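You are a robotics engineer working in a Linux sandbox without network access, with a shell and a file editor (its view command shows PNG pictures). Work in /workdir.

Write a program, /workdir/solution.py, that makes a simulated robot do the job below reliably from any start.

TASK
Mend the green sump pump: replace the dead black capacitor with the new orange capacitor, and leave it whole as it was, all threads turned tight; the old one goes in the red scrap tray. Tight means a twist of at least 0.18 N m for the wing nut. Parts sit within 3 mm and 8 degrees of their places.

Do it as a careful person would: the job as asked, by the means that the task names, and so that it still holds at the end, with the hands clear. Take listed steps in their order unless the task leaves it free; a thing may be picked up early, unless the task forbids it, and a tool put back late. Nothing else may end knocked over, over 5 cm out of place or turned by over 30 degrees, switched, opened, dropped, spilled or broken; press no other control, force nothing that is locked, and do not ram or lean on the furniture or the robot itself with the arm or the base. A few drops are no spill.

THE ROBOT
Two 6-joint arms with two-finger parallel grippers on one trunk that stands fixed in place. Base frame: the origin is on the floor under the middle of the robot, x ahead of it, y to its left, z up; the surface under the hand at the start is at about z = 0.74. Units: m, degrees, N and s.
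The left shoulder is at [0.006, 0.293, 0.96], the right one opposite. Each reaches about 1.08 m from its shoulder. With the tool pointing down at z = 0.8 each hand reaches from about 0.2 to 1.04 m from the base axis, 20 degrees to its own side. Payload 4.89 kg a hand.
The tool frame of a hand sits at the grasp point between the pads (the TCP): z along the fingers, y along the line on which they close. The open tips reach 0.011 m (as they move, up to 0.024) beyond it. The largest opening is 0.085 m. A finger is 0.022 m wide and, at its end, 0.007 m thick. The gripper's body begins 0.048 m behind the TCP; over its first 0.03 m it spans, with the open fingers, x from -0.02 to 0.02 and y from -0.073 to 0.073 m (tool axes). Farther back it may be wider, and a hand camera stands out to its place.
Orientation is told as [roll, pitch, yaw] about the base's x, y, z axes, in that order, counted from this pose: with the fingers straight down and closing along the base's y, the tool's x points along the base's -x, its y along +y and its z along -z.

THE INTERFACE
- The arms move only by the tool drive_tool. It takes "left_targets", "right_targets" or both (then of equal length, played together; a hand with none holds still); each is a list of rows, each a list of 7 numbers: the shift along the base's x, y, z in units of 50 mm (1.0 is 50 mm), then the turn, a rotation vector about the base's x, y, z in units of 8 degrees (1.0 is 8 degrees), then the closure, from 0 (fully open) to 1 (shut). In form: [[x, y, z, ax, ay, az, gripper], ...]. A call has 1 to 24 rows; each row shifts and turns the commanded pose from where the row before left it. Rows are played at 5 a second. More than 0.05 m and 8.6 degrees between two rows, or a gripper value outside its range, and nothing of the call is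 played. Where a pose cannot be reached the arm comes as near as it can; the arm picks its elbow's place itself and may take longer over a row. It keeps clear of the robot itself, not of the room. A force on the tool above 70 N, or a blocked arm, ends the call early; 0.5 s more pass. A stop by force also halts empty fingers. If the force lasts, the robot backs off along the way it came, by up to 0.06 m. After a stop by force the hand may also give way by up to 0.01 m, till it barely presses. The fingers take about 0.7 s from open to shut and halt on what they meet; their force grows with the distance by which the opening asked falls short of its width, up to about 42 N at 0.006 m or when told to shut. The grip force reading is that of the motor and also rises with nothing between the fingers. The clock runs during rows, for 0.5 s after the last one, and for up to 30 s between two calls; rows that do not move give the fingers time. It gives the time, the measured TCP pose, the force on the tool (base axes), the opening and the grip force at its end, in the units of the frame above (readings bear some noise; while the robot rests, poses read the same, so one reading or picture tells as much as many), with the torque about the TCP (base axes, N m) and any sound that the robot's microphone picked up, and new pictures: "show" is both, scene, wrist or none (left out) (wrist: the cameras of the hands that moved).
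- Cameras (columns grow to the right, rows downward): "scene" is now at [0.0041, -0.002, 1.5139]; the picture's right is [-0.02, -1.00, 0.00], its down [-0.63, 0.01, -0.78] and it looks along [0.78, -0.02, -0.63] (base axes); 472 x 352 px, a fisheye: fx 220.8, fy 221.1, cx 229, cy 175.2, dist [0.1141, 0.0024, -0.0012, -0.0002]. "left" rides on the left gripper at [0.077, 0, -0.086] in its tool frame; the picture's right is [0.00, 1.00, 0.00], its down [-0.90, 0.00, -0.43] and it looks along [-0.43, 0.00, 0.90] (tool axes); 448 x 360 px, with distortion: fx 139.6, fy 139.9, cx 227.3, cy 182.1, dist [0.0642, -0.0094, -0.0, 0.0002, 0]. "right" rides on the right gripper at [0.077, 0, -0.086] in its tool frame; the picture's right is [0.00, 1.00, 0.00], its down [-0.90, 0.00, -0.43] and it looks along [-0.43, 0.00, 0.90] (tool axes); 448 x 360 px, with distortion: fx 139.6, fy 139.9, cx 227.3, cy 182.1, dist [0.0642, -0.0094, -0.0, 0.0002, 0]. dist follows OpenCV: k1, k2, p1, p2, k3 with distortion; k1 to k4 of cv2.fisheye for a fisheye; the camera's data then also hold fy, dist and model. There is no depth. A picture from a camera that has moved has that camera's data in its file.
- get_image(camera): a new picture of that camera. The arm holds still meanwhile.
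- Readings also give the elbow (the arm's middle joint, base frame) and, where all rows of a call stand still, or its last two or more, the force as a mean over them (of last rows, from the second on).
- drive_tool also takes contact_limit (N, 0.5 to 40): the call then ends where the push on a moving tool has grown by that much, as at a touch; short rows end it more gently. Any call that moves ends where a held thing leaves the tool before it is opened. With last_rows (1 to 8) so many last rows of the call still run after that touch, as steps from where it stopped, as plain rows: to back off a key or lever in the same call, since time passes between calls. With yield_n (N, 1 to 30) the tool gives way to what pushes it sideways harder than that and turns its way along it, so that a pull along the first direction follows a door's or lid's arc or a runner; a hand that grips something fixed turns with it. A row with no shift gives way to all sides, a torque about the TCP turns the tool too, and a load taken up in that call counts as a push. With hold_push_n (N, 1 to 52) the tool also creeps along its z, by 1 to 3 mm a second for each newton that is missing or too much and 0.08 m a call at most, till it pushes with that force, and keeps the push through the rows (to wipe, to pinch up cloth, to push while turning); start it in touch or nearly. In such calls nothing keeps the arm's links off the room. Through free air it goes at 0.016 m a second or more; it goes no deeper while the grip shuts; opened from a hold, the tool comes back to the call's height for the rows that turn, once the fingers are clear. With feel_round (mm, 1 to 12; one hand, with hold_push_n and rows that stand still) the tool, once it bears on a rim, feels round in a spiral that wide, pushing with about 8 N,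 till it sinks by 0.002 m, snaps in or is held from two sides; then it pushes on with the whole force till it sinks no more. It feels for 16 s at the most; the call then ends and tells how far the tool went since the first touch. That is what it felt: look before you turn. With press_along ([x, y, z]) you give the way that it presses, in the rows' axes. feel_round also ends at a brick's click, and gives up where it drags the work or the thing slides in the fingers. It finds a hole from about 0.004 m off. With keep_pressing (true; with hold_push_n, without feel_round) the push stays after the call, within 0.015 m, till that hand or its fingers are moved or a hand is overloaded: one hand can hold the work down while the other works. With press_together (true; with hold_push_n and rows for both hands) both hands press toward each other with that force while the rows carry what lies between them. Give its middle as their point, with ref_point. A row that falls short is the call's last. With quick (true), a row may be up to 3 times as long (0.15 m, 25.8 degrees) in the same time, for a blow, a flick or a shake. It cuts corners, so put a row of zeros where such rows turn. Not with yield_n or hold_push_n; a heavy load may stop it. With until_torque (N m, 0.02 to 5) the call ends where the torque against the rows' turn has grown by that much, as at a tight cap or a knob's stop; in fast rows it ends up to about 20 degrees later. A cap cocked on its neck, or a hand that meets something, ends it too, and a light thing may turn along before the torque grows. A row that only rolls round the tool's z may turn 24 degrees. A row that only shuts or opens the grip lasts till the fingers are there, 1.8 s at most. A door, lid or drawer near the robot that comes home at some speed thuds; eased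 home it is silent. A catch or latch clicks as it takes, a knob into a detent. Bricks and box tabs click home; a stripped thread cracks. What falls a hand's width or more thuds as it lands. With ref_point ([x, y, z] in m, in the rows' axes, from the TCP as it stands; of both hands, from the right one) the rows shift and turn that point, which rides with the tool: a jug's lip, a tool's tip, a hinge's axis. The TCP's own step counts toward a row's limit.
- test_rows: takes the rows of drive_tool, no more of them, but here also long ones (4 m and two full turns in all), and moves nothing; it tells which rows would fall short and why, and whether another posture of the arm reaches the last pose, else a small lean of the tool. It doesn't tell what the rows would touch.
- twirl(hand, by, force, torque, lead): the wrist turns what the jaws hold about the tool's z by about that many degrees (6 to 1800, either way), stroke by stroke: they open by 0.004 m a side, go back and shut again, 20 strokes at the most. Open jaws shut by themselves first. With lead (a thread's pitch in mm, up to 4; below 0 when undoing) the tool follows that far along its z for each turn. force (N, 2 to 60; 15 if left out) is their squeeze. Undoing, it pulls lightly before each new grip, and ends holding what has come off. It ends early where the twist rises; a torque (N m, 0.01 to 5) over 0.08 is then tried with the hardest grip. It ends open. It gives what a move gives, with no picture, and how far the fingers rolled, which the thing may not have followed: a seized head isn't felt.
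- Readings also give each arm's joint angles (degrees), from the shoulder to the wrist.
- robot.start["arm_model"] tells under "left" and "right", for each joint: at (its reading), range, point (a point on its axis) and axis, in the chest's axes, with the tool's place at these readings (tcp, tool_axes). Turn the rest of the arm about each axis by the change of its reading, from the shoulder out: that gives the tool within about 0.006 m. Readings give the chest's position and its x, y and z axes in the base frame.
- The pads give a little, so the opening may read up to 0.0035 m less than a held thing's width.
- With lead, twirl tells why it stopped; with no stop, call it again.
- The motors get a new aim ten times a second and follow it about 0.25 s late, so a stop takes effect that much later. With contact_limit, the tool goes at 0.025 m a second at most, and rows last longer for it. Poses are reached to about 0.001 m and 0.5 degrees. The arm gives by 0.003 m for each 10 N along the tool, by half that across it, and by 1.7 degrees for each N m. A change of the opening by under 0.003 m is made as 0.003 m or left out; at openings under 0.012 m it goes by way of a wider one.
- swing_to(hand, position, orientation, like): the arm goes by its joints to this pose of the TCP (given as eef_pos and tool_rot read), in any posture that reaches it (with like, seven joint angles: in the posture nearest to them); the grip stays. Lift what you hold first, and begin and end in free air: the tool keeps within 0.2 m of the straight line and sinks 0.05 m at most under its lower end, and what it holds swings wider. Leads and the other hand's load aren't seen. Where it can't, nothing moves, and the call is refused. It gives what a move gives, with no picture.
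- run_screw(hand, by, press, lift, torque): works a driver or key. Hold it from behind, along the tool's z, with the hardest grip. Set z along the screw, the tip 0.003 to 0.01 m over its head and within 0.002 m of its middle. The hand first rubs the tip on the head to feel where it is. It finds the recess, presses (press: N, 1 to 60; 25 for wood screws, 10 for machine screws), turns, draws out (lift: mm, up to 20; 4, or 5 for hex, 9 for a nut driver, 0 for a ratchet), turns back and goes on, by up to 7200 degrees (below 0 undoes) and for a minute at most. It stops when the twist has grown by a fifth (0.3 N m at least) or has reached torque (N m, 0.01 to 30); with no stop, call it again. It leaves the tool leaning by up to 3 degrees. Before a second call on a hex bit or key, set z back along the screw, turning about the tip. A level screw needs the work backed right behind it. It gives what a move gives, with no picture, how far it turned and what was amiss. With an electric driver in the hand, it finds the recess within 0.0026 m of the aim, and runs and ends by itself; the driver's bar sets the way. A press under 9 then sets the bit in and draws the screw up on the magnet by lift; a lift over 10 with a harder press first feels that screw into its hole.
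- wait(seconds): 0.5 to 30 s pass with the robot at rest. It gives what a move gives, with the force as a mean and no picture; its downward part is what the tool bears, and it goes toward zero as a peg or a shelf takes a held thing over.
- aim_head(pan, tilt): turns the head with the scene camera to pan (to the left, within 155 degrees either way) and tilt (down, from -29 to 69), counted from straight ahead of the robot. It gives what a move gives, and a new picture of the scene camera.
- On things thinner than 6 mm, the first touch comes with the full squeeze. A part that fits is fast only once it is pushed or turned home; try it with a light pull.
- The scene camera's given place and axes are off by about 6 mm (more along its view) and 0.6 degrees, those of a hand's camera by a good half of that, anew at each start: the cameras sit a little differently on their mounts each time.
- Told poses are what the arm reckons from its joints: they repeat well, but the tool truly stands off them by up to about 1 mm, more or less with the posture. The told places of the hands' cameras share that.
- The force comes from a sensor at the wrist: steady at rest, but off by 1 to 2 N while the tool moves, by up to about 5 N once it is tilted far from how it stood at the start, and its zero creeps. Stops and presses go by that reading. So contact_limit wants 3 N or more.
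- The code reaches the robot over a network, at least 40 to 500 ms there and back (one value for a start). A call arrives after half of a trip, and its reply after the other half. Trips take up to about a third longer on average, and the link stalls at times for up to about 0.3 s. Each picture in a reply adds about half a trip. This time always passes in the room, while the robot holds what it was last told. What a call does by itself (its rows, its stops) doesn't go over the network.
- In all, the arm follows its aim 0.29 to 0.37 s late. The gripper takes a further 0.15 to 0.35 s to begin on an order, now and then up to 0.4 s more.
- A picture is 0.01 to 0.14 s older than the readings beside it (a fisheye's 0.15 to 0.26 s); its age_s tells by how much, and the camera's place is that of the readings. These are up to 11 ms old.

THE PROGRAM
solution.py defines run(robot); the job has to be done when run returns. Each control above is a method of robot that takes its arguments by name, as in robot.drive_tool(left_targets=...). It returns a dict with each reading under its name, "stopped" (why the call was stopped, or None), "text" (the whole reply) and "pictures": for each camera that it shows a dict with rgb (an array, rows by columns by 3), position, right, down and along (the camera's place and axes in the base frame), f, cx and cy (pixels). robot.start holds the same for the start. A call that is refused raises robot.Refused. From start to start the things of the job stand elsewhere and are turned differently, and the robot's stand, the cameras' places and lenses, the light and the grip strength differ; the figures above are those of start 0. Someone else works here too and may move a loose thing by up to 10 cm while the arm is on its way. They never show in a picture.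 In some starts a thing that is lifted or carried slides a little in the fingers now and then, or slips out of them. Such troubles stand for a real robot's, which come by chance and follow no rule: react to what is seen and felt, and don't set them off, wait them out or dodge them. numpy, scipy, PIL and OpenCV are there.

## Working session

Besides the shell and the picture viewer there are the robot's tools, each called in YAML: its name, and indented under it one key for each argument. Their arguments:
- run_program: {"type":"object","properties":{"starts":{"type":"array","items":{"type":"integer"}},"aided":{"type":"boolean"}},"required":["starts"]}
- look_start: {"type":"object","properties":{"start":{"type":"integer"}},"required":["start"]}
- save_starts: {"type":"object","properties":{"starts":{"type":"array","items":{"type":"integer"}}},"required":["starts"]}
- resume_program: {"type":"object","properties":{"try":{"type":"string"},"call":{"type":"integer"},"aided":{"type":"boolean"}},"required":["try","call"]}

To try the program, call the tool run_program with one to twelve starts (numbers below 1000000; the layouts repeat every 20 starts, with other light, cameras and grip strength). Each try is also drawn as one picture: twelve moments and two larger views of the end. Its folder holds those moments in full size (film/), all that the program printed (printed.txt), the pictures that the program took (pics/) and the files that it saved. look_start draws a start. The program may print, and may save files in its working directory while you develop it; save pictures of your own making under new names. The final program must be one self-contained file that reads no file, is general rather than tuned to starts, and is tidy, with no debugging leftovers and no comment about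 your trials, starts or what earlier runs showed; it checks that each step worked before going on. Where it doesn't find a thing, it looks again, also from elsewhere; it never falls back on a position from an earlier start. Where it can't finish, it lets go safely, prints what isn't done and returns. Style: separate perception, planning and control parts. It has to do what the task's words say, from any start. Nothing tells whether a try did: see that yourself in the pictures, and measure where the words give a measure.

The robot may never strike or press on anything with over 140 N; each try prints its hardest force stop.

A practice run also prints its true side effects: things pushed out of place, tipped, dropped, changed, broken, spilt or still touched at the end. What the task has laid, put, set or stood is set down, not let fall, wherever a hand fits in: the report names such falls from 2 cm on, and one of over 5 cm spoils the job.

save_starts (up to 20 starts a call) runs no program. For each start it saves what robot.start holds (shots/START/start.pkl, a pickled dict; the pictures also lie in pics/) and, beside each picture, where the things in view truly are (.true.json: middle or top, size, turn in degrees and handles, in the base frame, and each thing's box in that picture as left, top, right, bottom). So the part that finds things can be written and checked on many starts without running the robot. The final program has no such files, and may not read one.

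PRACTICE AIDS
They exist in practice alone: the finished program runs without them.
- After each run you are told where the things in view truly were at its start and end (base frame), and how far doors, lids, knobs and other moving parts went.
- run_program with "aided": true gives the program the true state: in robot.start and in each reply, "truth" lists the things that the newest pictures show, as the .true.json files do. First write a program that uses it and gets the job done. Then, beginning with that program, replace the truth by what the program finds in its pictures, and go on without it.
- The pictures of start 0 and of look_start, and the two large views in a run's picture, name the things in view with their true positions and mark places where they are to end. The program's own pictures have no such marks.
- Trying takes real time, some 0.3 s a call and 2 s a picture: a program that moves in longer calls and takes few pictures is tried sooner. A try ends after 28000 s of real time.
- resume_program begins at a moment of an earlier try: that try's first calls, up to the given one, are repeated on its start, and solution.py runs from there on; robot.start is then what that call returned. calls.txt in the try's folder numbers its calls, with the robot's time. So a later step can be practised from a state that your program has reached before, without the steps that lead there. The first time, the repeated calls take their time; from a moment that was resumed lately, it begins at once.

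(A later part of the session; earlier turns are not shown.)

```bash
cd /workdir && cat src/c_planning.py
```

```text
# ======================================================================================
# Planning
# ======================================================================================

@dataclass(frozen=True)
class Grasp:
    """How a hand stands at a part: its roll, and its tilt about the line on which the jaws close."""
    side: str
    yaw: float
    pitch: float = 0.0

    @property
    def lean(self):
        return self.pitch * unit(self.yaw)[:2]

    @property
    def axes(self):
        return tool_axes(self.yaw, self.lean)

    @property
    def corner(self):
        """How much lower than its middle the corner of a fingertip is."""
        return 0.011 * abs(unit(self.pitch)[1])

    def tcp(self, width, foot, tips):
        """TCP that brings the fingertips so high over foot, when the jaws are so wide."""
        bite = 0.003
        return foot + UP * (tips + bite) - self.axes[:, 2] * (fingertip_reach(width) - bite)

    def on(self, part):
        """TCP at which the jaws are shut on the part."""
        if not part.tilt:
            return self.tcp(part.kind.width, part.pos, part.kind.tips)
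        floor = part.pos[2] - foot_height(part.kind, attitude(0.0, part.tilt))
        return self.tcp(part.kind.width, at_height(part.point(LYING[part.kind].along), floor), 0.0012 + self.corner)

    def over(self, part):
        """TCP from which the hand looks at the part."""
        tcp = self.tcp(part.kind.width, at_height(part.middle, part.pos[2]), part.kind.height + 0.02)
        return within_reach(self.side, tcp, self.axes)


@dataclass(frozen=True)
class Route:
    """The grasps with which a part is taken up and put at its goal."""
    take: Grasp
    put: Grasp
    goal: np.ndarray
    cost: float


def first(options):
    return next(filter(None, options), None)


def heading(side, tcp):
    """Tool yaw at which the wrist's last joint stands in the middle of its range."""
    offset = tcp[:2] - ARM_AXIS[side]
    aside = np.degrees(np.arcsin(min(1.0, 0.134 / np.linalg.norm(offset))))
    return bearing(offset) + (aside if side == 'left' else -aside)


def spare_reach(side, tcp, axes):
    """How much farther the arm could stretch at this pose."""
    wrist = tcp - WRIST * axes[:, 2]
    offset = wrist[:2] - ARM_AXIS[side]
    outward = axes[:2, 2] @ offset / np.linalg.norm(offset)
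    rise = wrist[2] - 0.1 * outward - 0.96
    level = np.sqrt(max(0.817 ** 2 - rise ** 2, 0.0)) + 0.1 * np.sqrt(1 - outward ** 2)
    return float(np.hypot(level, 0.134) - np.linalg.norm(offset))


def within_reach(side, tcp, axes):
    """The point, drawn toward the arm as far as it has to be."""
    offset = np.append(tcp[:2] - ARM_AXIS[side], 0.0)
    return tcp - offset / np.linalg.norm(offset) * max(0.0, 0.006 - spare_reach(side, tcp, axes))


def column(side, tcp, axes, top):
    """Points on the way from tcp up to the height top, straight up as far as the arm reaches."""
    heights = np.linspace(tcp[2], top, int(np.ceil(max(top - tcp[2], 0.0) / 0.04)) + 1)
    return [tcp] + [within_reach(side, at_height(tcp, z), axes) for z in heights[1:]]


def hand_spheres(opening):
    """Spheres (x, y, z, radius in the tool's frame) that enclose fingers, body, camera and wrist."""
    y = opening / 2
    fingers = [(0, y + 0.002, 0.012, 0.012), (0, y + 0.004, -0.010, 0.013), (0, y + 0.014, -0.030, 0.017),
               (0, 0.028 + y / 2, -0.052, 0.022), (0, 0.050, -0.075, 0.022)]
    body = [(0, 0, -0.075, 0.030), (0, 0, -0.105, 0.040), (0, 0, -0.140, 0.042), (0, 0, -0.180, 0.045),
            (0, 0, -WRIST, 0.060), (0.080, 0, -0.100, 0.028), (0.065, 0, -0.130, 0.030)]
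    return np.array(fingers + [(x, -y, z, r) for x, y, z, r in fingers] + body, float)


def nearest_side(*places):
    """The arm that has less far to go to the farthest of these places."""
    return min(ARM_AXIS, key=lambda side: max(flat_distance(place, ARM_AXIS[side]) for place in places))


def clear_of_other_arm(side, spots):
    return np.linalg.norm(spots[..., :2] - REST['left' if side == 'right' else 'right'][:2], axis=-1) > 0.30


class Bench:
    """What stands on the table, as upright cylinders (x, y, radius, top), and ways among them."""

    def __init__(self, centre, parts, tray):
        self.centre, self.yaw = centre, 0.0
        self.parts, self.tray = parts, tray
        self.views = []

    def on_pump(self, x, y, z):
        return self.centre + about_z(self.yaw) @ np.array([x, y, z])

    def stud(self, index, z):
        return self.centre + STUD_CIRCLE * unit(self.yaw + 120 * index) + UP * z

    def in_tray(self, point):
        tray = self.tray
        return tray.pos is not None and bool(np.all(np.abs(about_z(-tray.yaw) @ (point - tray.pos))[:2] < TRAY_HALF))

    def floor(self, point):
        return at_height(point, TABLE + (TRAY_FLOOR if self.in_tray(point) else 0.0))

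    def cylinders(self, skip):
        rows = [(*self.centre[:2], 0.062, TABLE + 0.135), (*self.centre[:2], 0.040, TABLE + 0.185),
                (*self.on_pump(0.045, -0.080, 0)[:2], 0.024, TABLE + 0.10),
                (*self.on_pump(0.040, 0.066, 0)[:2], 0.020, TABLE + 0.135)]
        for index in range(3):
            x, y, _ = self.stud(index, 0)
            rows += [(x, y, 0.012, TABLE + 0.135), (x, y, 0.004, TABLE + 0.192)]
        for part in self.parts:
            if part is not skip and part.pos is not None:
                x, y, _ = part.middle
                radius = part.kind.radius + (part.kind.height / 3 if part.tilt else 0.0)
                rows.append((x, y, radius, part.pos[2] + part.kind.height))
        if self.tray.pos is not None:
            rim = [(x, y) for x, y in product(np.linspace(-1, 1, 9), repeat=2) if max(abs(x), abs(y)) == 1]
            rim = self.tray.pos[:2] + (np.array(rim) * TRAY_HALF) @ about_z(self.tray.yaw)[:2, :2].T
            rows += [(x, y, 0.006, TABLE + TRAY.height) for x, y in rim] + [(*self.tray.pos[:2], 0.06, 0.0)]
        return np.array(rows)

    @staticmethod
    def clearance(tcp, axes, opening, cylinders):
        spheres = hand_spheres(opening)
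        middles = tcp + spheres[:, :3] @ axes.T
        aside = np.linalg.norm(middles[:, None, :2] - cylinders[:, :2], axis=2) - cylinders[:, 2]
        above = middles[:, None, 2] - cylinders[:, 3]
        gaps = np.hypot(np.maximum(aside, 0), np.maximum(above, 0)) + np.minimum(np.maximum(aside, above), 0)
        return float((gaps - spheres[:, 3:]).min(initial=1.0))

    def cruise_height(self, start, goal, hang, span, skip):
        """TCP height at which a hand of this span, and a load that hangs so far below it, clears the way."""
        cylinders = self.cylinders(skip)
        way = np.linspace(start[:2], goal[:2], 30)
        aside = np.linalg.norm(way[:, None] - cylinders[:, :2], axis=2).min(axis=0) - cylinders[:, 2]
        top = cylinders[aside < span, 3].max(initial=TABLE + 0.02)
        return max(top + 0.015 + hang, min(start[2], goal[2]))

    def room_to_roll(self, part, grasp, start, end):
        """Tells whether the hand can roll from start to end over the part. The bench behind the pump is unknown."""
        if part.fitted:
            return True
        tcp, cylinders = grasp.over(part), self.cylinders(part)
        return part.pos[0] < self.centre[0] + 0.03 and all(
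            self.clearance(tcp, tool_axes(yaw, grasp.lean), part.kind.opening, cylinders) > 0.008
            for yaw in np.linspace(start, end, 13))

    def rate(self, grasp, part, tcp, in_pump):
        """Cost of holding the part with this grasp at this TCP, or None if that can't be done."""
        kind, axes = part.kind, grasp.axes
        if abs(wrap(grasp.yaw - heading(grasp.side, tcp - WRIST * axes[:, 2]))) > ROLL_RANGE - 12:
            return None
        if spare_reach(grasp.side, tcp + UP * (kind.draw if in_pump else 0.05), axes) < 0.008:
            return None
        if in_pump:
            return abs(grasp.pitch)
        cylinders = self.cylinders(part)
        room = min(self.clearance(point, axes, kind.opening, cylinders)
                   for point in column(grasp.side, tcp, axes, TABLE + 0.27))
        camera_away = 3 * (1 - unit(grasp.yaw)[0]) if tcp[0] > self.centre[0] - 0.05 else 0.0
        return abs(grasp.pitch) + camera_away + 1000 * max(0.0, 0.025 - room) if room > 0.003 else None

    def yaws(self, part, in_pump):
        """Tool yaws at which the jaws fit the part, in the pump or as it is on the table."""
        if part.kind is NUT and in_pump:
            return [bearing(part.home - self.centre) + turn + flip for turn in (0, -20, 20) for flip in (0, 180)]
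        if in_pump:
            return [self.yaw + 90, self.yaw - 90]
        if part.kind.period == 0 and not part.tilt:
            return list(np.arange(-180.0, 180.0, 15.0))
        return [part.yaw, part.yaw + 180]

    def rated(self, part, grasps):
        """Those of the grasps with which the part can be taken up, with their costs."""
        costs = [(self.rate(grasp, part, grasp.on(part), part.fitted), grasp) for grasp in grasps]
        return [(cost, grasp) for cost, grasp in costs if cost is not None]

    def best_route(self, part, takes, puts, goal, tips, into_pump=False):
        """Cheapest route from one of the rated grasps takes to one of the grasps puts; None if there is none."""
        routes = []
        for put in puts if takes else ():
            put_cost = self.rate(put, part, put.tcp(part.kind.width, goal, tips), into_pump)
            for take_cost, take in takes if put_cost is not None else ():
                turn = wrap(put.yaw - take.yaw)
                if part.kind is not COVER or not into_pump or abs(wrap(part.yaw + turn - self.yaw - 90)) < 90:
                    cost = take_cost + put_cost + abs(turn) / 200 + abs(wrap(take.yaw)) / 2000
                    routes.append(Route(take, put, goal, cost))
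        return min(routes, key=lambda route: route.cost, default=None)

    def plan_transfer(self, side, part, goal, max_pitch, into_pump=False):
        """Route on which the part keeps its tilt, with the hand as upright as can be."""
        best = None
        take_yaws = self.yaws(part, part.fitted)
        put_yaws = self.yaws(part, True) if into_pump else take_yaws[0] + np.arange(0.0, 360.0, 15.0)
        for pitch in sorted(np.arange(-max_pitch, max_pitch + 0.1, 1.5), key=abs):
            if best and best.cost <= 2 * abs(pitch):
                break
            takes = self.rated(part, [Grasp(side, yaw, pitch) for yaw in take_yaws])
            puts = [Grasp(side, yaw, pitch) for yaw in put_yaws]
            route = self.best_route(part, takes, puts, goal, 0.0 if part.tilt else part.kind.tips, into_pump)
            if route and (best is None or route.cost < best.cost):
                best = route
        return best

    def plan_righting(self, side, part, goal):
        """Route on which a lying part is stood up again."""
        if not part.tilt or not LYING[part.kind].pitches:
            return None
        down, up = LYING[part.kind].pitches
        takes = self.rated(part, [Grasp(side, part.yaw + 180, down)])
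        puts = [Grasp(side, heading(side, goal) + turn, up) for turn in (-90, 90, -70, 70, -50, 50)]
        return self.best_route(part, takes, puts, goal, LYING[part.kind].along)

    def plan_parking(self, part, sides, next_side):
        """Route by which one of these arms brings the part to where the next one can take it, upright if it may be."""
        options = [(side, place) for side in sides for place in self.parking_places(part, {side, next_side})]
        return (first(self.plan_righting(side, part, place) for side, place in options)
                or first(self.plan_transfer(side, part, place, 12.0 if part.fitted else 24.0) for side, place in options))

    def plan_set_down(self, part, grasp, places):
        """Route to the first of these places that a part which is held with this grasp can be brought to."""
        puts = [Grasp(grasp.side, grasp.yaw + turn, grasp.pitch) for turn in np.arange(0.0, 360.0, 15.0)]
        tips = 0.0 if part.tilt else part.kind.tips
        return first(self.best_route(part, [(0.0, grasp)], puts, place, tips) for place in places)

    def pump_grasp(self, side, part):
        """The most upright grasp with which the hand reaches a part in the pump."""
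        yaws = sorted(self.yaws(part, True), key=lambda yaw: abs(wrap(yaw - heading(side, part.home))))
        for pitch, yaw in product(np.arange(0.0, 18.1, 1.5), yaws):
            grasp = Grasp(side, yaw, pitch)
            if self.rate(grasp, part, grasp.tcp(part.kind.width, part.home, part.kind.tips), True) is not None:
                return grasp
        raise Failure(f'the {part.kind.name} is out of reach')

    def parking_places(self, part, sides):
        """Bare spots between the robot and the pump that the hands named reach, the best first."""
        grid = np.mgrid[-0.30:0.031:0.01, -0.30:0.301:0.01].reshape(2, -1).T
        spots = self.centre[:2] + grid
        usable = spots[:, 0] > 0.30
        for side in sides:
            usable &= np.abs(np.linalg.norm(spots - ARM_AXIS[side], axis=1) - 0.59) < 0.23
            usable &= clear_of_other_arm(side, spots)
        crowding = np.zeros(len(spots))
        for x, y, radius, top in self.cylinders(part):
            gap = np.hypot(spots[:, 0] - x, spots[:, 1] - y) - radius
            wanted = max(0.125 if top > TABLE + 0.10 else 0.06, part.kind.radius + 0.035)
            usable &= gap > part.kind.radius + 0.015
            crowding = np.maximum(crowding, wanted - gap)
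        footprint = np.vstack([ring(radius, TABLE) for radius in np.linspace(0.0, part.kind.radius + 0.04, 4)])
        spots, grid, crowding = spots[usable], grid[usable], crowding[usable]
        points = np.pad(spots, ((0, 0), (0, 1)))[:, None] + footprint
        strange = 1 - np.any([view.shows('wood', points) for view in self.views], axis=0).mean(axis=1)
        own_side = np.mean([ARM_AXIS[side] for side in sides], axis=0)
        cost = np.linalg.norm(grid, axis=1) + 0.3 * np.linalg.norm(spots - own_side, axis=1)
        places = []
        for spot in spots[np.argsort(cost + 20 * crowding + 2 * np.maximum(strange - 0.05, 0.0))]:
            if len(places) < 5 and all(flat_distance(spot, place) > 0.06 for place in places):
                places.append(at_height(spot, TABLE))
        return places

    def lookouts(self, side, near):
        """Poses (TCP, yaw) high over the bench from which to search it, beginning about near."""
        spots = [near[:2] + offset for offset in ((-0.02, 0.0), (-0.06, 0.11), (-0.06, -0.11))]
        spots += sorted((self.centre[:2] + offset for offset in product((-0.20, 0.06), (-0.24, 0.0, 0.24))),
                        key=lambda spot: flat_distance(spot, near))
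        spots = [within_reach(side, at_height(spot, TABLE + 0.31), tool_axes(0.0)) for spot in spots]
        return [(spot, yaw) for yaw in (0.0, 150.0) for spot in spots if clear_of_other_arm(side, spot)]
```

```bash
cd /workdir && cat src/d_arm.py
```

```text
# ======================================================================================
# Control: one arm
# ======================================================================================

class Arm:
    """Queues rows for one arm, plays them, and keeps track of the pose that was commanded."""

    def __init__(self, robot, side):
        self.robot, self.side = robot, side
        self.reply = robot.start
        self.rows = []
        self.opening = FULL_OPENING
        self.camera_shifts = []
        self._adopt_readings()

    def reading(self, name):
        return np.asarray(self.reply[f'{self.side}_{name}'], float)

    @property
    def pos(self):
        return self.reading('eef_pos')

    @property
    def axes(self):
        return Rotation.from_euler('xyz', self.reading('tool_rot'), degrees=True).as_matrix() @ tool_axes(0.0)

    @property
    def width(self):
        return float(self.reading('width'))

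    @property
    def force(self):
        return self.reading('ft_force')

    @property
    def twist(self):
        """Torque with which a held thing resists being turned clockwise."""
        return float(-self.reading('torque') @ self.axes[:, 2])

    @property
    def camera_shift(self):
        """How far the hand's camera has been found to sit off its told place, in the tool's frame."""
        return np.median(self.camera_shifts, axis=0) if self.camera_shifts else np.zeros(3)

    def holds(self, kind):
        if kind.squeeze:
            return self.width < kind.width + 0.004 and self.reading('finger_force') > 0.6
        return abs(self.width - kind.width) < 0.004

    def heard(self, sound):
        return any('heard' in line and sound in line for line in self.reply['text'].splitlines())

    def _measured_attitude(self):
        axes = self.axes
        level = axes[:2, 2]
        lean = level / max(np.linalg.norm(level), 1e-9) * np.degrees(np.arccos(min(1.0, -axes[2, 2])))
        yaw = bearing((tool_axes(0.0, lean) @ tool_axes(0.0)).T @ -axes[:, 0])
        joint = self.reading('joint angles')[-1]
        rough = heading(self.side, self.pos - WRIST * axes[:, 2]) + (joint if self.side == 'left' else -joint)
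        return rough + wrap(yaw - rough), lean

    def _adopt_readings(self):
        self.aim = self.pos
        self.yaw, self.lean = self._measured_attitude()

    def _follow_readings(self):
        """Lets the commanded pose differ from the measured one by no more than the arm's play."""
        yaw, lean = self._measured_attitude()
        self.aim = self.pos + np.clip(self.aim - self.pos, -0.0005, 0.0005)
        self.yaw = yaw + np.clip(self.yaw - yaw, -0.4, 0.4)
        self.lean = lean + np.clip(self.lean - lean, -0.2, 0.2)

    def _row(self, shift, turn):
        closure = min(1.0, max(0.0, 1 - self.opening / FULL_OPENING))
        self.rows.append([float(value) for value in (*(shift / 0.05), *(turn / 8), closure)])

    def pause(self, rows=1):
        for _ in range(rows):
            self._row(np.zeros(3), np.zeros(3))
        return self

    def jaws(self, opening):
        opening = min(opening, FULL_OPENING)
        if opening != self.opening:
            self.opening = opening
            self.pause()
        return self

    def to(self, pos=None, step=0.04, yaw=None, lean=None):
        """Queues a straight move."""
        pos = self.aim if pos is None else np.asarray(pos, float)
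        yaw = self.yaw if yaw is None else yaw
        lean = self.lean if lean is None else np.asarray(lean, float)
        turn = abs(yaw - self.yaw) + np.linalg.norm(lean - self.lean)
        count = int(np.ceil(max(np.linalg.norm(pos - self.aim) / step, turn / 8, 1e-6)))
        before = tool_axes(self.yaw, self.lean)
        for share in np.arange(1, count + 1) / count:
            after = tool_axes(self.yaw + (yaw - self.yaw) * share, self.lean + (lean - self.lean) * share)
            self._row((pos - self.aim) / count, Rotation.from_matrix(after @ before.T).as_rotvec(degrees=True))
            before = after
        self.aim, self.yaw, self.lean = pos, yaw, lean
        return self

    def roll(self, yaw, step=23.5):
        """Queues a turn about the tool's own axis."""
        count = int(np.ceil(abs(yaw - self.yaw) / step))
        for _ in range(count):
            self._row(np.zeros(3), -tool_axes(0.0, self.lean)[:, 2] * (yaw - self.yaw) / count)
        self.yaw = yaw
        return self

    def play(self, loaded=False, **options):
        """Plays what is queued. Tells what ended it early: 'touch', 'twist', 'empty', 'force' or None."""
        rows, self.rows = self.rows, []
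        for first in range(0, len(rows), 24):
            self.reply = self.robot.drive_tool(**{f'{self.side}_targets': rows[first:first + 24]}, **options)
            reason = self.reply['stopped']
            if reason:
                self._adopt_readings()
                for words, name in (('as was asked', 'touch'), ('torque grew', 'twist'), ('left the tool', 'empty')):
                    if words in reason:
                        return name
                return 'force'
        if not loaded:
            self._follow_readings()
        return None

    def legal_yaw(self, yaw, tcp, lean=(0.0, 0.0)):
        """The same yaw, counted within the wrist's range at this place."""
        middle = heading(self.side, tcp - WRIST * tool_axes(0.0, lean)[:, 2])
        return middle + float(np.clip(wrap(yaw - middle), -ROLL_RANGE, ROLL_RANGE))

    def look(self):
        picture = self.robot.get_image(camera=self.side)['pictures'][self.side]
        return View(picture, self.axes @ self.camera_shift)
```

```bash
cd /workdir && cat src/e_job.py
```

```text
# ======================================================================================
# Control: the steps of the job
# ======================================================================================

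ATTEMPTS = 7              # at one step
FORK_GAP = 0.008          # jaws this far apart drive the wings and leave the nut free to climb
FORK_TIPS = 0.0135
FORK_SLACK = 12.0
FORK_OPEN = 0.040
NUDGES = [(0.0, 0.0)] + [tuple(radius * unit(angle)[:2]) for radius, angles in
                         ((0.0009, (0, 180, 90, 270)), (0.0013, (45, 225, 135, 315)), (0.0021, range(0, 360, 45)))
                         for angle in angles]


@dataclass
class Load:
    """A part in the fingers: the grasp that took it, and its foot and axes in the tool's frame."""
    part: Part
    grasp: Grasp
    offset: np.ndarray
    axes: np.ndarray


class Job:
    def __init__(self, robot):
        self.robot = robot
        self.arms = {side: Arm(robot, side) for side in ARM_AXIS}
        self.bench = self.main = self.load = None
        self.arm = self.arms['left']
        self.nuts = [Part(NUT, fitted=True) for _ in range(3)]
        self.cover, self.bar, self.cap, self.old = (Part(kind, fitted=True) for kind in (COVER, BAR, CAP, OLD))
        self.new, self.tray = Part(NEW), Part(TRAY)
        self.parts = [*self.nuts, self.cover, self.bar, self.cap, self.old, self.new]
        self.misses = []

    def steps(self):
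        """The job in the order of the pump's leaflet, as (name, method, part)."""
        nuts = list(enumerate(self.nuts, 1))
        return [('find the pump, the new capacitor and the tray', self.survey, None),
                *((f'take off wing nut {number}', self.remove, nut) for number, nut in nuts),
                *((f'take off the {part.kind.name}', self.remove, part) for part in (self.cover, self.bar, self.cap)),
                ('put the dead capacitor in the tray', self.scrap, self.old),
                *((f'fit the {part.kind.name}', self.refit, part) for part in (self.new, self.cap, self.bar, self.cover)),
                *((f'fit and tighten wing nut {number}', self.refit, nut) for number, nut in nuts),
                ('check that the dead capacitor is in the tray', self.check_tray, self.old)]

    # ---------------------------------------------------------------- moving about

    def use(self, side):
        """Goes on with that arm, once the other one is out of its way."""
        if side != self.arm.side:
            self.rest()
            self.arm = self.arms[side]
        return self.arm

    def rest(self):
        self.travel(REST[self.arm.side], 0.0)

    def travel(self, tcp, yaw, lean=(0.0, 0.0), opening=None):
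        """Moves to a pose by way of a height that clears everything between."""
        arm, load = self.arm, self.load
        hang, span = max(0.03, load.offset[2] if load else 0.0), 0.11
        if max(np.linalg.norm(lean), np.linalg.norm(arm.lean)) > 30:
            hang, span = hang + 0.06, 0.26
        step, roll_step = (0.03, 14.0) if load else (0.045, 23.5)
        yaw = arm.legal_yaw(yaw, tcp, lean)
        top = self.bench.cruise_height(arm.aim, tcp, hang, span, load and load.part) if self.bench else tcp[2]
        start_axes, goal_axes = tool_axes(arm.yaw, arm.lean), tool_axes(yaw, lean)
        for point in column(arm.side, arm.aim, start_axes, top)[1:]:
            arm.to(point, step)
        descent = column(arm.side, tcp, goal_axes, top)[::-1]
        middles = [heading(arm.side, point - WRIST * axes[:, 2]) for point, axes in ((arm.aim, start_axes), (tcp, goal_axes))]
        arm.roll(float(np.clip(yaw, max(middles) - ROLL_RANGE, min(middles) + ROLL_RANGE)), roll_step)
        if opening is not None:
            arm.jaws(opening)
        arm.pause().to(descent[0], step, lean=lean).roll(yaw, roll_step).pause()
        for point in descent[1:]:
            arm.to(point, step)
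        self.expect_free(arm.pause().play())
        if np.linalg.norm(arm.pos - tcp) > 0.002:
            self.expect_free(arm.to(tcp, 0.02, yaw, lean).pause().play())
            if np.linalg.norm(arm.pos - tcp) > 0.004:
                raise Mishap('the arm fell short of its goal')

    def rise(self, height):
        arm = self.arm
        self.expect_free(arm.to(within_reach(arm.side, arm.aim + UP * height, arm.axes), 0.012).pause().play())

    def expect_free(self, stop):
        if self.load and (stop == 'empty' or not self.arm.holds(self.load.part.kind)):
            raise Mishap(f'the {self.load.part.kind.name} left the fingers')
        if stop and stop != 'empty':
            raise Mishap('the hand met something on its way')

    def lower(self, tcp, limit, beyond=0.0, careful=()):
        """Goes down to tcp, and so far beyond it, slowly at the heights careful. Tells whether it touched."""
        arm = self.arm
        bottom = tcp[2] - beyond
        arm.to(at_height(tcp, arm.aim[2]))
        while arm.aim[2] > bottom + 1e-6:
            near = any(-0.004 < arm.aim[2] - tcp[2] - height < 0.008 for height in careful)
            arm.to(at_height(tcp, max(bottom, arm.aim[2] - (0.0012 if near else 0.004))))
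        stop = arm.pause().play(contact_limit=limit)
        self.expect_free(None if stop == 'touch' else stop)
        return stop == 'touch'

    # ---------------------------------------------------------------- looking

    def survey(self, _):
        """Finds the pump and measures its wing nuts, then finds the new capacitor and the tray."""
        for side in ARM_AXIS:
            self.use(side)
        self.rest()
        views = self.find_closed_pump()
        bench = self.bench
        self.main = nearest_side(*(nut.home for nut in self.nuts))
        self.use(self.main)
        for nut in self.nuts:
            self.measure(nut, bench.pump_grasp(self.main, nut), views)
        studs = [nut.pos for nut in self.nuts]
        self.place_pump(*stud_circle(studs))
        for nut, stud in zip(self.nuts, studs):
            nut.pos, nut.home = stud, at_height(stud, TABLE + NUT.seat)
        bench.views = views
        for part in (self.new, self.tray):
            best = agreed([seen for view in views for seen in sightings(view, part.kind, bench.centre, 0.0, 0.42)])
            if best:
                part.adopt(best)
            else:
                self.search(part, bench.centre)

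    def find_closed_pump(self):
        """Looks for the pump with the head, and then from above. Gives the views that were taken."""
        views = []
        for pan, tilt in ((0, 48), (30, 48), (-30, 48), (0, 30), (0, 65)):
            views.append(View(self.robot.aim_head(pan=pan, tilt=tilt)['pictures']['scene']))
            rough = find_pump(views[-1])
            if rough is None:
                continue
            self.bench = Bench(rough, self.parts, self.tray)
            arm = self.use(nearest_side(rough + (STUD_CIRCLE, 0.0, 0.0)))
            for aside, yaw in ((0.0, 0.0), (0.05, 40.0), (-0.05, -40.0)):
                self.travel(within_reach(arm.side, rough + (0.0, aside, 0.31), tool_axes(0.0)), yaw, opening=FULL_OPENING)
                views.append(arm.look())
                pose = pump_pose(views[-1], rough)
                if pose:
                    self.place_pump(*pose)
                    return views
            self.rest()
        raise Failure('the pump was not found')

    def place_pump(self, centre, yaw):
        bench = self.bench
        bench.centre, bench.yaw = centre, yaw
        for part in self.parts:
            part.home = bench.stud(self.nuts.index(part), NUT.seat) if part.kind is NUT else centre + UP * part.kind.seat
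            if part.fitted and part.kind is NUT:
                part.pos = at_height(part.home, TABLE + NUT_TIGHT + PITCH * min(part.turns, STUD_TURNS))
            elif part.fitted:
                part.pos, part.yaw = part.home, yaw + 90

    def spot(self, view, part, near, radius):
        """Sightings of the part about near, but not where its like stand or where close looks failed twice."""
        others = [other.pos for other in self.parts if other is not part and other.kind is part.kind]
        misses = [place for missed, place in self.misses if missed is part and not part.fitted]
        others += [one for one, other in permutations(misses, 2) if flat_distance(one, other) < 0.02]
        return [seen for seen in sightings(view, part.kind, near, part.yaw, radius, may_lie=near[2] < TABLE + 0.05)
                if all(flat_distance(seen.pos, place) > 0.02 for place in others)]

    def sight(self, part, near, radius):
        """Takes a picture, and the part's pose from it. Tells whether it shows the part about near."""
        seen = first(self.spot(self.arm.look(), part, near, radius))
        if seen:
            part.adopt(seen)
        return seen is not None

    def measure(self, part, grasp, views=None):
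        """Looks closely at a part, where there is room from two sides, so that the camera's offset cancels.

        Tells whether the part is still about where it was thought to be.
        """
        arm = self.arm
        grasp = grasp if abs(grasp.pitch) < 25 else Grasp(grasp.side, grasp.yaw)
        tcp = grasp.over(part)
        end = arm.legal_yaw(grasp.yaw, tcp, grasp.lean)
        start = arm.legal_yaw(end + 180, tcp, grasp.lean)
        yaws = [start, end] if self.bench.room_to_roll(part, grasp, start, end) else [end]
        self.travel(tcp, yaws[0], grasp.lean, part.kind.opening)
        near, radius = (part.pos, 0.015) if part.fitted else (self.bench.floor(part.middle), 0.15)
        looks = []
        for yaw in yaws:
            if yaw != yaws[0]:
                self.expect_free(arm.roll(yaw).pause(2).play())
            view = arm.look()
            if views is not None:
                views.append(view)
            seen = first(self.spot(view, part, near, radius))
            if seen:
                looks.append((seen, arm.axes))
        if not looks:
            self.misses.append((part, part.pos))
            raise Mishap(f'the {part.kind.name} is not where it was')
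        before = part.middle
        part.adopt(max((seen for seen, _ in looks), key=lambda seen: seen.quality))
        if len(looks) == 2 and looks[0][0].tilt == looks[1][0].tilt:
            seen, offset = merged(looks, 360 if part.tilt else part.kind.period)
            if np.linalg.norm(arm.camera_shift - offset) < 0.009:
                part.adopt(seen)
                arm.camera_shifts.append(arm.camera_shift - offset)
        return flat_distance(part.middle, before) < 0.015

    def search(self, part, near):
        """Looks the bench over from above, ever farther from near, till two pictures agree on the part."""
        seen = []
        for number, (tcp, yaw) in enumerate(self.bench.lookouts(self.arm.side, near)):
            self.travel(tcp, yaw, opening=None if self.load else FULL_OPENING)
            seen += self.spot(self.arm.look(), part, at_height(near, TABLE), min(0.2 + 0.03 * number, 0.45))
            if agreed(seen):
                part.adopt(agreed(seen))
                return
        raise Failure(f'the {part.kind.name} was not found')

    def load_sag(self):
        arm, load = self.arm, self.load
        return sag(arm.look(), load.part.kind, arm.pos + arm.axes @ load.offset, arm.axes @ load.axes, -UP)

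    # ---------------------------------------------------------------- handling parts

    def grip(self, part, grasp):
        """Lowers the open jaws around a part and shuts them on it."""
        arm, kind, tcp = self.arm, part.kind, grasp.on(part)
        yaw = arm.legal_yaw(grasp.yaw, tcp, grasp.lean)
        if abs(yaw - arm.yaw) > 20 or np.linalg.norm(grasp.lean - arm.lean) > 10 or flat_distance(tcp, arm.pos) > 0.03:
            self.travel(grasp.over(part), yaw, grasp.lean)
        self.expect_free(arm.jaws(kind.opening).to(at_height(tcp, arm.aim[2]), yaw=yaw, lean=grasp.lean).play())
        if self.lower(tcp, 5.0):
            raise Mishap(f'the fingers met something above the {kind.name}')
        arm.jaws(kind.squeeze).pause(2).play(loaded=True)
        if not arm.holds(kind):
            raise Mishap(f'the fingers did not close on the {kind.name}')
        axes = attitude(grasp.yaw + 180 * round(wrap(part.yaw - grasp.yaw) / 180), part.tilt)
        self.load = Load(part, grasp, arm.axes.T @ (part.pos - arm.pos) * (1, 0, 1), grasp.axes.T @ axes)

    def lift(self):
        """Draws the held part straight up, clear of where it sat."""
        arm, part = self.arm, self.load.part
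        start = arm.aim
        arm.to(start + UP * min(0.012, part.kind.entry + 0.006), 0.003)
        arm.to(start + UP * (part.kind.draw if part.fitted else 0.03), 0.012)
        part.fitted = False
        self.expect_free(arm.play())

    def take(self, part, plan):
        """Measures a part and grips it, on the route that plan() gives. Gives that route, or None."""
        route = plan()
        for _ in range(5):
            if route is None:
                return None
            self.use(route.take.side)
            settled = part.fitted or self.measure(part, route.take)
            route = route if part.fitted else plan()
            if settled and route and route.take.side == self.arm.side:
                self.grip(part, route.take)
                return route
        raise Mishap(f'the {part.kind.name} did not keep still')

    def carry(self, route, height):
        """Brings the held part that high over its goal. Gives the TCP at which it would rest there."""
        load, grasp = self.load, route.put
        axes = grasp.axes @ load.axes
        foot = route.goal + UP * foot_height(load.part.kind, axes) - axes[:, 2] * (0.5, 0.5, 0.0) * load.part.kind.height
        tcp = foot - grasp.axes @ load.offset
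        self.travel(tcp + UP * height, grasp.yaw, grasp.lean)
        return tcp

    def release(self, place):
        """Opens the jaws and draws them up off the part."""
        arm, load, self.load = self.arm, self.load, None
        part = load.part
        part.pos, part.yaw, part.tilt = place, bearing(arm.axes @ load.axes[:, 1]) - 90, 0.0
        arm.jaws(part.kind.opening).pause().play()
        self.rise(part.kind.height - part.kind.tips + 0.02)

    def set_down(self, route):
        part = self.load.part
        if route is None:
            raise Failure(f'no place was found for the {part.kind.name}')
        tcp = self.carry(route, 0.03)
        if not self.lower(tcp, 6.0 if part.kind is COVER else 3.5, beyond=0.012, careful=[0.0]):
            raise Mishap(f'the {part.kind.name} found nothing to stand on')
        self.release(route.goal)
        if not self.sight(part, route.goal, 0.045):
            raise Mishap(f'the {part.kind.name} is not where it was set down')

    def put_aside(self):
        """Sets the held part down on a free spot."""
        part, grasp = self.load.part, self.load.grasp
        self.set_down(self.bench.plan_set_down(part, grasp, self.bench.parking_places(part, {grasp.side, self.main})))

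    def park(self, part, next_side):
        """Brings a part to a free spot at which that arm can take it up."""
        sides = [self.main] if part.fitted else sorted(ARM_AXIS, key=lambda side: side != nearest_side(part.pos))
        route = self.take(part, lambda: self.bench.plan_parking(part, sides, next_side))
        if route is None:
            raise Failure(f'no way was found to move the {part.kind.name}')
        self.lift()
        self.set_down(route)

    def fetch(self, part, plan, side):
        """Grips a part on the route that plan() gives. Where there is none, it first parks the part for that arm."""
        for _ in range(4):
            route = self.take(part, plan)
            if route:
                return route
            self.park(part, side)
        raise Failure(f'no way was found to bring the {part.kind.name} to its place')

    def feel_in(self, tcp):
        """Lowers the held part into its seat, and feels around for the way in if it bears on a rim."""
        arm, kind = self.arm, self.load.part.kind
        free_force = arm.force
        for nudge in NUDGES:
            goal = tcp + (*nudge, 0.0)
            for _ in range(4):
                touched = self.lower(goal, 6.0 if kind is COVER else 4.0, beyond=0.007, careful=[kind.entry, 0.0])
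                if not touched and not kind.squeeze:
                    raise Mishap(f'the {kind.name} found no seat')
                if arm.pos[2] - tcp[2] < kind.play:
                    return
                push = (arm.force - free_force)[:2]
                if np.linalg.norm(push) < 1.0:
                    break
                goal = at_height(arm.pos[:2] + push / np.linalg.norm(push) * 0.0007, tcp[2])
            self.expect_free(arm.to(at_height(arm.aim, tcp[2] + kind.entry + 0.003), 0.004).play())
        raise Mishap(f'the {kind.name} did not go in')

    def touch_top(self, part, grasp):
        """Lowers the shut fingers on a part in the pump, and notes its height. Tells whether it is there."""
        top = grasp.tcp(0.0, part.home, part.kind.height + grasp.corner)
        self.arm.jaws(0.0).play()
        there = self.lower(top, 4.0, beyond=0.005, careful=[0.002]) and self.arm.pos[2] > top[2] - 0.0025
        if there:
            part.pos = part.home + UP * (self.arm.pos[2] - top[2])
        return there

    def press_home(self, part, grasp):
        """Pushes a part into its seat, and checks that it is there; the clamp bar has to snap."""
        arm, kind = self.arm, part.kind
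        free_force = arm.force[2]
        if not self.touch_top(part, grasp):
            raise Mishap(f'the {kind.name} is not in the pump')
        start, snapped = arm.pos[2], False
        for _ in range(16 if part.pos[2] - part.home[2] < kind.entry - 0.001 else 0):
            arm.to(arm.aim - UP * 0.002, 0.001).pause().play(loaded=True)
            snapped = arm.heard('snap')
            if snapped or arm.force[2] - free_force > kind.press:
                break
        sunk = start - arm.pos[2]
        part.pos = part.pos - UP * sunk
        self.rise(arm.pos[2] - arm.aim[2] + 0.02)
        if part.pos[2] - part.home[2] > 0.002 or (kind is BAR and not snapped and sunk < 0.0009):
            raise Mishap(f'the {kind.name} did not go home')
        part.pos = part.home

    # ---------------------------------------------------------------- wing nuts

    @staticmethod
    def fork(nut, grasp, turns_out):
        """TCP that brings the jaws to the height of the wings of a nut that is so many turns out."""
        foot = at_height(nut.home, TABLE + NUT_TIGHT + PITCH * np.clip(turns_out, 0.0, STUD_TURNS - 1))
        return grasp.tcp(NUT.width, foot, FORK_TIPS)

    def stroke(self, yaw, step=23.5, torque=None):
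        """Rolls to this yaw with the wings between the jaws. Tells whether a rising twist ended it."""
        options = {'until_torque': torque} if torque else {}
        for _ in range(4):
            stop = self.arm.jaws(FORK_GAP).roll(yaw, step).pause().play(loaded=True, contact_limit=12.0, **options)
            if stop in ('twist', None):
                return stop == 'twist'
            if stop != 'empty':
                raise Mishap('the hand met something at a wing nut')
        return False

    def wind_back(self, tcp, yaw, lean, opening=FORK_OPEN):
        """Opens the jaws and rolls them round the standing nut."""
        self.expect_free(self.arm.jaws(opening).roll(yaw).to(tcp, lean=lean).play())

    def unscrew(self, nut):
        """Turns a wing nut off its thread, and lifts it off the stud."""
        arm, grasp = self.use(self.main), self.bench.pump_grasp(self.main, nut)
        low, high = heading(arm.side, nut.home) + np.array([-ROLL_RANGE, ROLL_RANGE])
        self.travel(grasp.over(nut), low + (nut.yaw + 90 - low) % 180, grasp.lean, FORK_OPEN)
        if not self.spot(arm.look(), nut, nut.pos, 0.006):
            raise Mishap('a wing nut is not where it was')
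        if self.lower(self.fork(nut, grasp, nut.turns), 5.0):
            raise Mishap('the fingers met something above a wing nut')
        wings = arm.yaw
        if nut.turns == 0:
            self.stroke(arm.yaw + 35, 7.0)
        for extra in range(8):
            to_go = max(0.0, (STUD_TURNS - 0.3 + extra / 2 - nut.turns) * 360)
            to_go += (grasp.yaw + 90 - wings - to_go + 1) % 180 - 1
            while to_go > 1:
                if wings > high - FORK_SLACK - 1:
                    wings -= 360
                    self.wind_back(self.fork(nut, grasp, nut.turns + 0.5), low, grasp.lean)
                end = max(low, min(high, wings + to_go + FORK_SLACK))
                if self.stroke(end, torque=0.25):
                    raise Mishap('a wing nut jams')
                turned, wings = end - FORK_SLACK - wings, end - FORK_SLACK
                to_go -= turned
                nut.turns += turned / 360
            self.wind_back(arm.aim, arm.legal_yaw(grasp.yaw, nut.home), grasp.lean, NUT.opening)
            nut.pos, nut.yaw = nut.home, grasp.yaw
            self.grip(nut, grasp)
            stop = arm.to(arm.aim + UP * 0.009, 0.002).play(contact_limit=7.0)
            if stop != 'touch':
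                self.expect_free(stop)
                self.lift()
                return
            self.load = None
            wings = low + (wings - low) % 180
            arm.jaws(NUT.opening).to(self.fork(nut, grasp, nut.turns), 0.01).roll(wings).play()
        raise Failure('a wing nut does not come off')

    def tighten(self, nut, grasp):
        """Runs a nut that sits on its stud down the thread, and turns it till the twist is high enough."""
        arm = self.arm
        low, high = heading(arm.side, nut.home) + np.array([-ROLL_RANGE, ROLL_RANGE])
        self.load, nut.pos, nut.turns = None, nut.home, STUD_TURNS
        arm.jaws(NUT.opening).pause().play()
        arm.to(self.fork(nut, grasp, STUD_TURNS), 0.01).roll(high - (high - arm.yaw - 90) % 180).pause().play()
        zero, creep = arm.twist, 0.0
        while arm.twist - zero < TIGHT_TORQUE:
            if nut.turns < -4:
                nut.turns = STUD_TURNS
                raise Mishap('a wing nut turns without drawing tight')
            if arm.yaw < low + 1:
                back = 180.0 if creep > 0 else 2 * ROLL_RANGE
                self.wind_back(self.fork(nut, grasp, nut.turns - 0.5), arm.yaw + back, grasp.lean)
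                nut.turns -= (-back % 180) / 360
            before = arm.yaw
            if creep > 0 or arm.twist - zero > 0.1:
                self.stroke(max(low, before - 5), 2.5)
                creep -= 5
            elif self.stroke(low, 23.5 if nut.turns > 2 else 14.0, 0.12):
                creep = 60.0
            nut.turns -= (before - arm.yaw) / 360
        if nut.turns > 1.5:
            raise Mishap('a wing nut drew tight too soon')
        nut.pos, nut.turns = at_height(nut.home, TABLE + NUT_TIGHT), 0.0
        arm.jaws(FORK_OPEN).pause().play()
        self.expect_free(arm.to(grasp.over(nut), 0.012).pause().play())

    # ---------------------------------------------------------------- the steps

    def remove(self, part):
        if part.fitted and part.kind is NUT:
            self.unscrew(part)
            self.put_aside()
        elif part.fitted:
            self.park(part, self.main)

    def refit(self, part):
        """Puts a part into the pump and makes it fast. One that went in badly is taken out first."""
        self.remove(part)
        bench, kind = self.bench, part.kind

        def plan():
            pitch = 18.0 if kind is NUT else 6.0
            return None if part.tilt else bench.plan_transfer(self.main, part, part.home, pitch, into_pump=True)

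        route = self.fetch(part, plan, self.main)
        before = self.load_sag()
        self.lift()
        tcp = self.carry(route, kind.entry + 0.016)
        slide = self.load_sag() - before
        self.feel_in(tcp + UP * slide if slide > 0.003 and kind is not BAR else tcp)
        part.fitted = True
        if kind is NUT:
            self.tighten(part, route.put)
        else:
            self.release(part.home)
            self.press_home(part, route.put)

    def find_tray(self):
        if not self.sight(self.tray, self.tray.pos, 0.15):
            self.search(self.tray, self.tray.pos)

    def scrap(self, old):
        """Sets the dead capacitor down in the middle of the tray."""
        bench = self.bench
        if bench.in_tray(old.middle):
            return

        def plan():
            sides = [self.main] if old.fitted else sorted(ARM_AXIS, key=lambda side: side != self.arm.side)
            goal = bench.floor(self.tray.pos)
            return first(bench.plan_transfer(side, old, goal, 6.0 if old.fitted else 24.0) for side in sides)

        route = self.fetch(old, plan, nearest_side(self.tray.pos))
        self.lift()
        self.carry(route, 0.09)
        self.find_tray()
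        route = bench.plan_set_down(old, route.put, [bench.floor(self.tray.pos)])
        if route is None:
            raise Mishap('the tray is out of reach')
        self.set_down(route)
        if not bench.in_tray(old.middle):
            raise Mishap('the dead capacitor is not in the tray')

    def check_tray(self, old):
        self.scrap(old)
        arm = self.use(nearest_side(self.tray.pos))
        self.travel(within_reach(arm.side, self.tray.pos + UP * 0.13, tool_axes(0.0)), 0.0, opening=FULL_OPENING)
        self.find_tray()
        if not self.sight(old, self.bench.floor(self.tray.pos), 0.07) or not self.bench.in_tray(old.middle):
            raise Mishap('the dead capacitor is not seen in the tray')

    # ---------------------------------------------------------------- when something goes wrong

    def persist(self, step, part):
        for attempt in range(ATTEMPTS):
            try:
                if attempt:
                    self.recover(part)
                return step(part)
            except Mishap as mishap:
                print(f'Trouble: {mishap}.')
        raise Failure('the trouble keeps coming back')

    def free_hand(self):
        """Sets down what the hand still holds, or draws the open jaws away. Tells whether it held something."""
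        arm = self.arm
        if self.load and arm.holds(self.load.part.kind):
            self.lift()
            self.put_aside()
            return True
        self.load = None
        arm.jaws(max(arm.width + 0.008, FORK_OPEN)).pause().play()
        self.rise(0.04)
        return False

    def recover(self, part):
        """Frees the hand, and finds out where the part now is."""
        last_seen = self.arm.pos
        if self.free_hand() or part is None:
            return
        if part.fitted or flat_distance(last_seen, part.home) < 0.10:
            part.fitted = self.sits_in_pump(part)
        if not part.fitted:
            self.search(part, last_seen)

    def sits_in_pump(self, part):
        self.use(self.main)
        grasp = self.bench.pump_grasp(self.main, part)
        if part.kind is NUT:
            part.pos, part.tilt = at_height(part.home, TABLE + NUT_TIGHT + PITCH * np.clip(part.turns, 0, STUD_TURNS)), 0.0
            self.travel(grasp.over(part), grasp.yaw, grasp.lean, NUT.opening)
            return self.sight(part, part.pos, 0.008)
        part.pos, part.tilt = part.home + UP * part.kind.entry, 0.0
        self.travel(grasp.over(part), grasp.yaw, grasp.lean)
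        there = self.touch_top(part, grasp)
        self.rise(0.02)
        return there

    def withdraw(self):
        """Leaves the hand empty and out of the way, as far as that can be done."""
        for action in [self.free_hand] * 2 * bool(self.load) + [self.free_hand, self.rest]:
            try:
                action()
            except (Mishap, Failure, self.robot.Refused) as trouble:
                print(f'Trouble: {trouble}.')


def run(robot):
    job = Job(robot)
    steps = job.steps()
    for done, (_, step, part) in enumerate(steps):
        try:
            job.persist(step, part)
        except (Failure, robot.Refused) as trouble:
            print(f'Stopped: {trouble}. Not done: ' + '; '.join(name for name, _, _ in steps[done:]) + '.')
            break
    else:
        print('The pump is mended.')
    job.withdraw()
```

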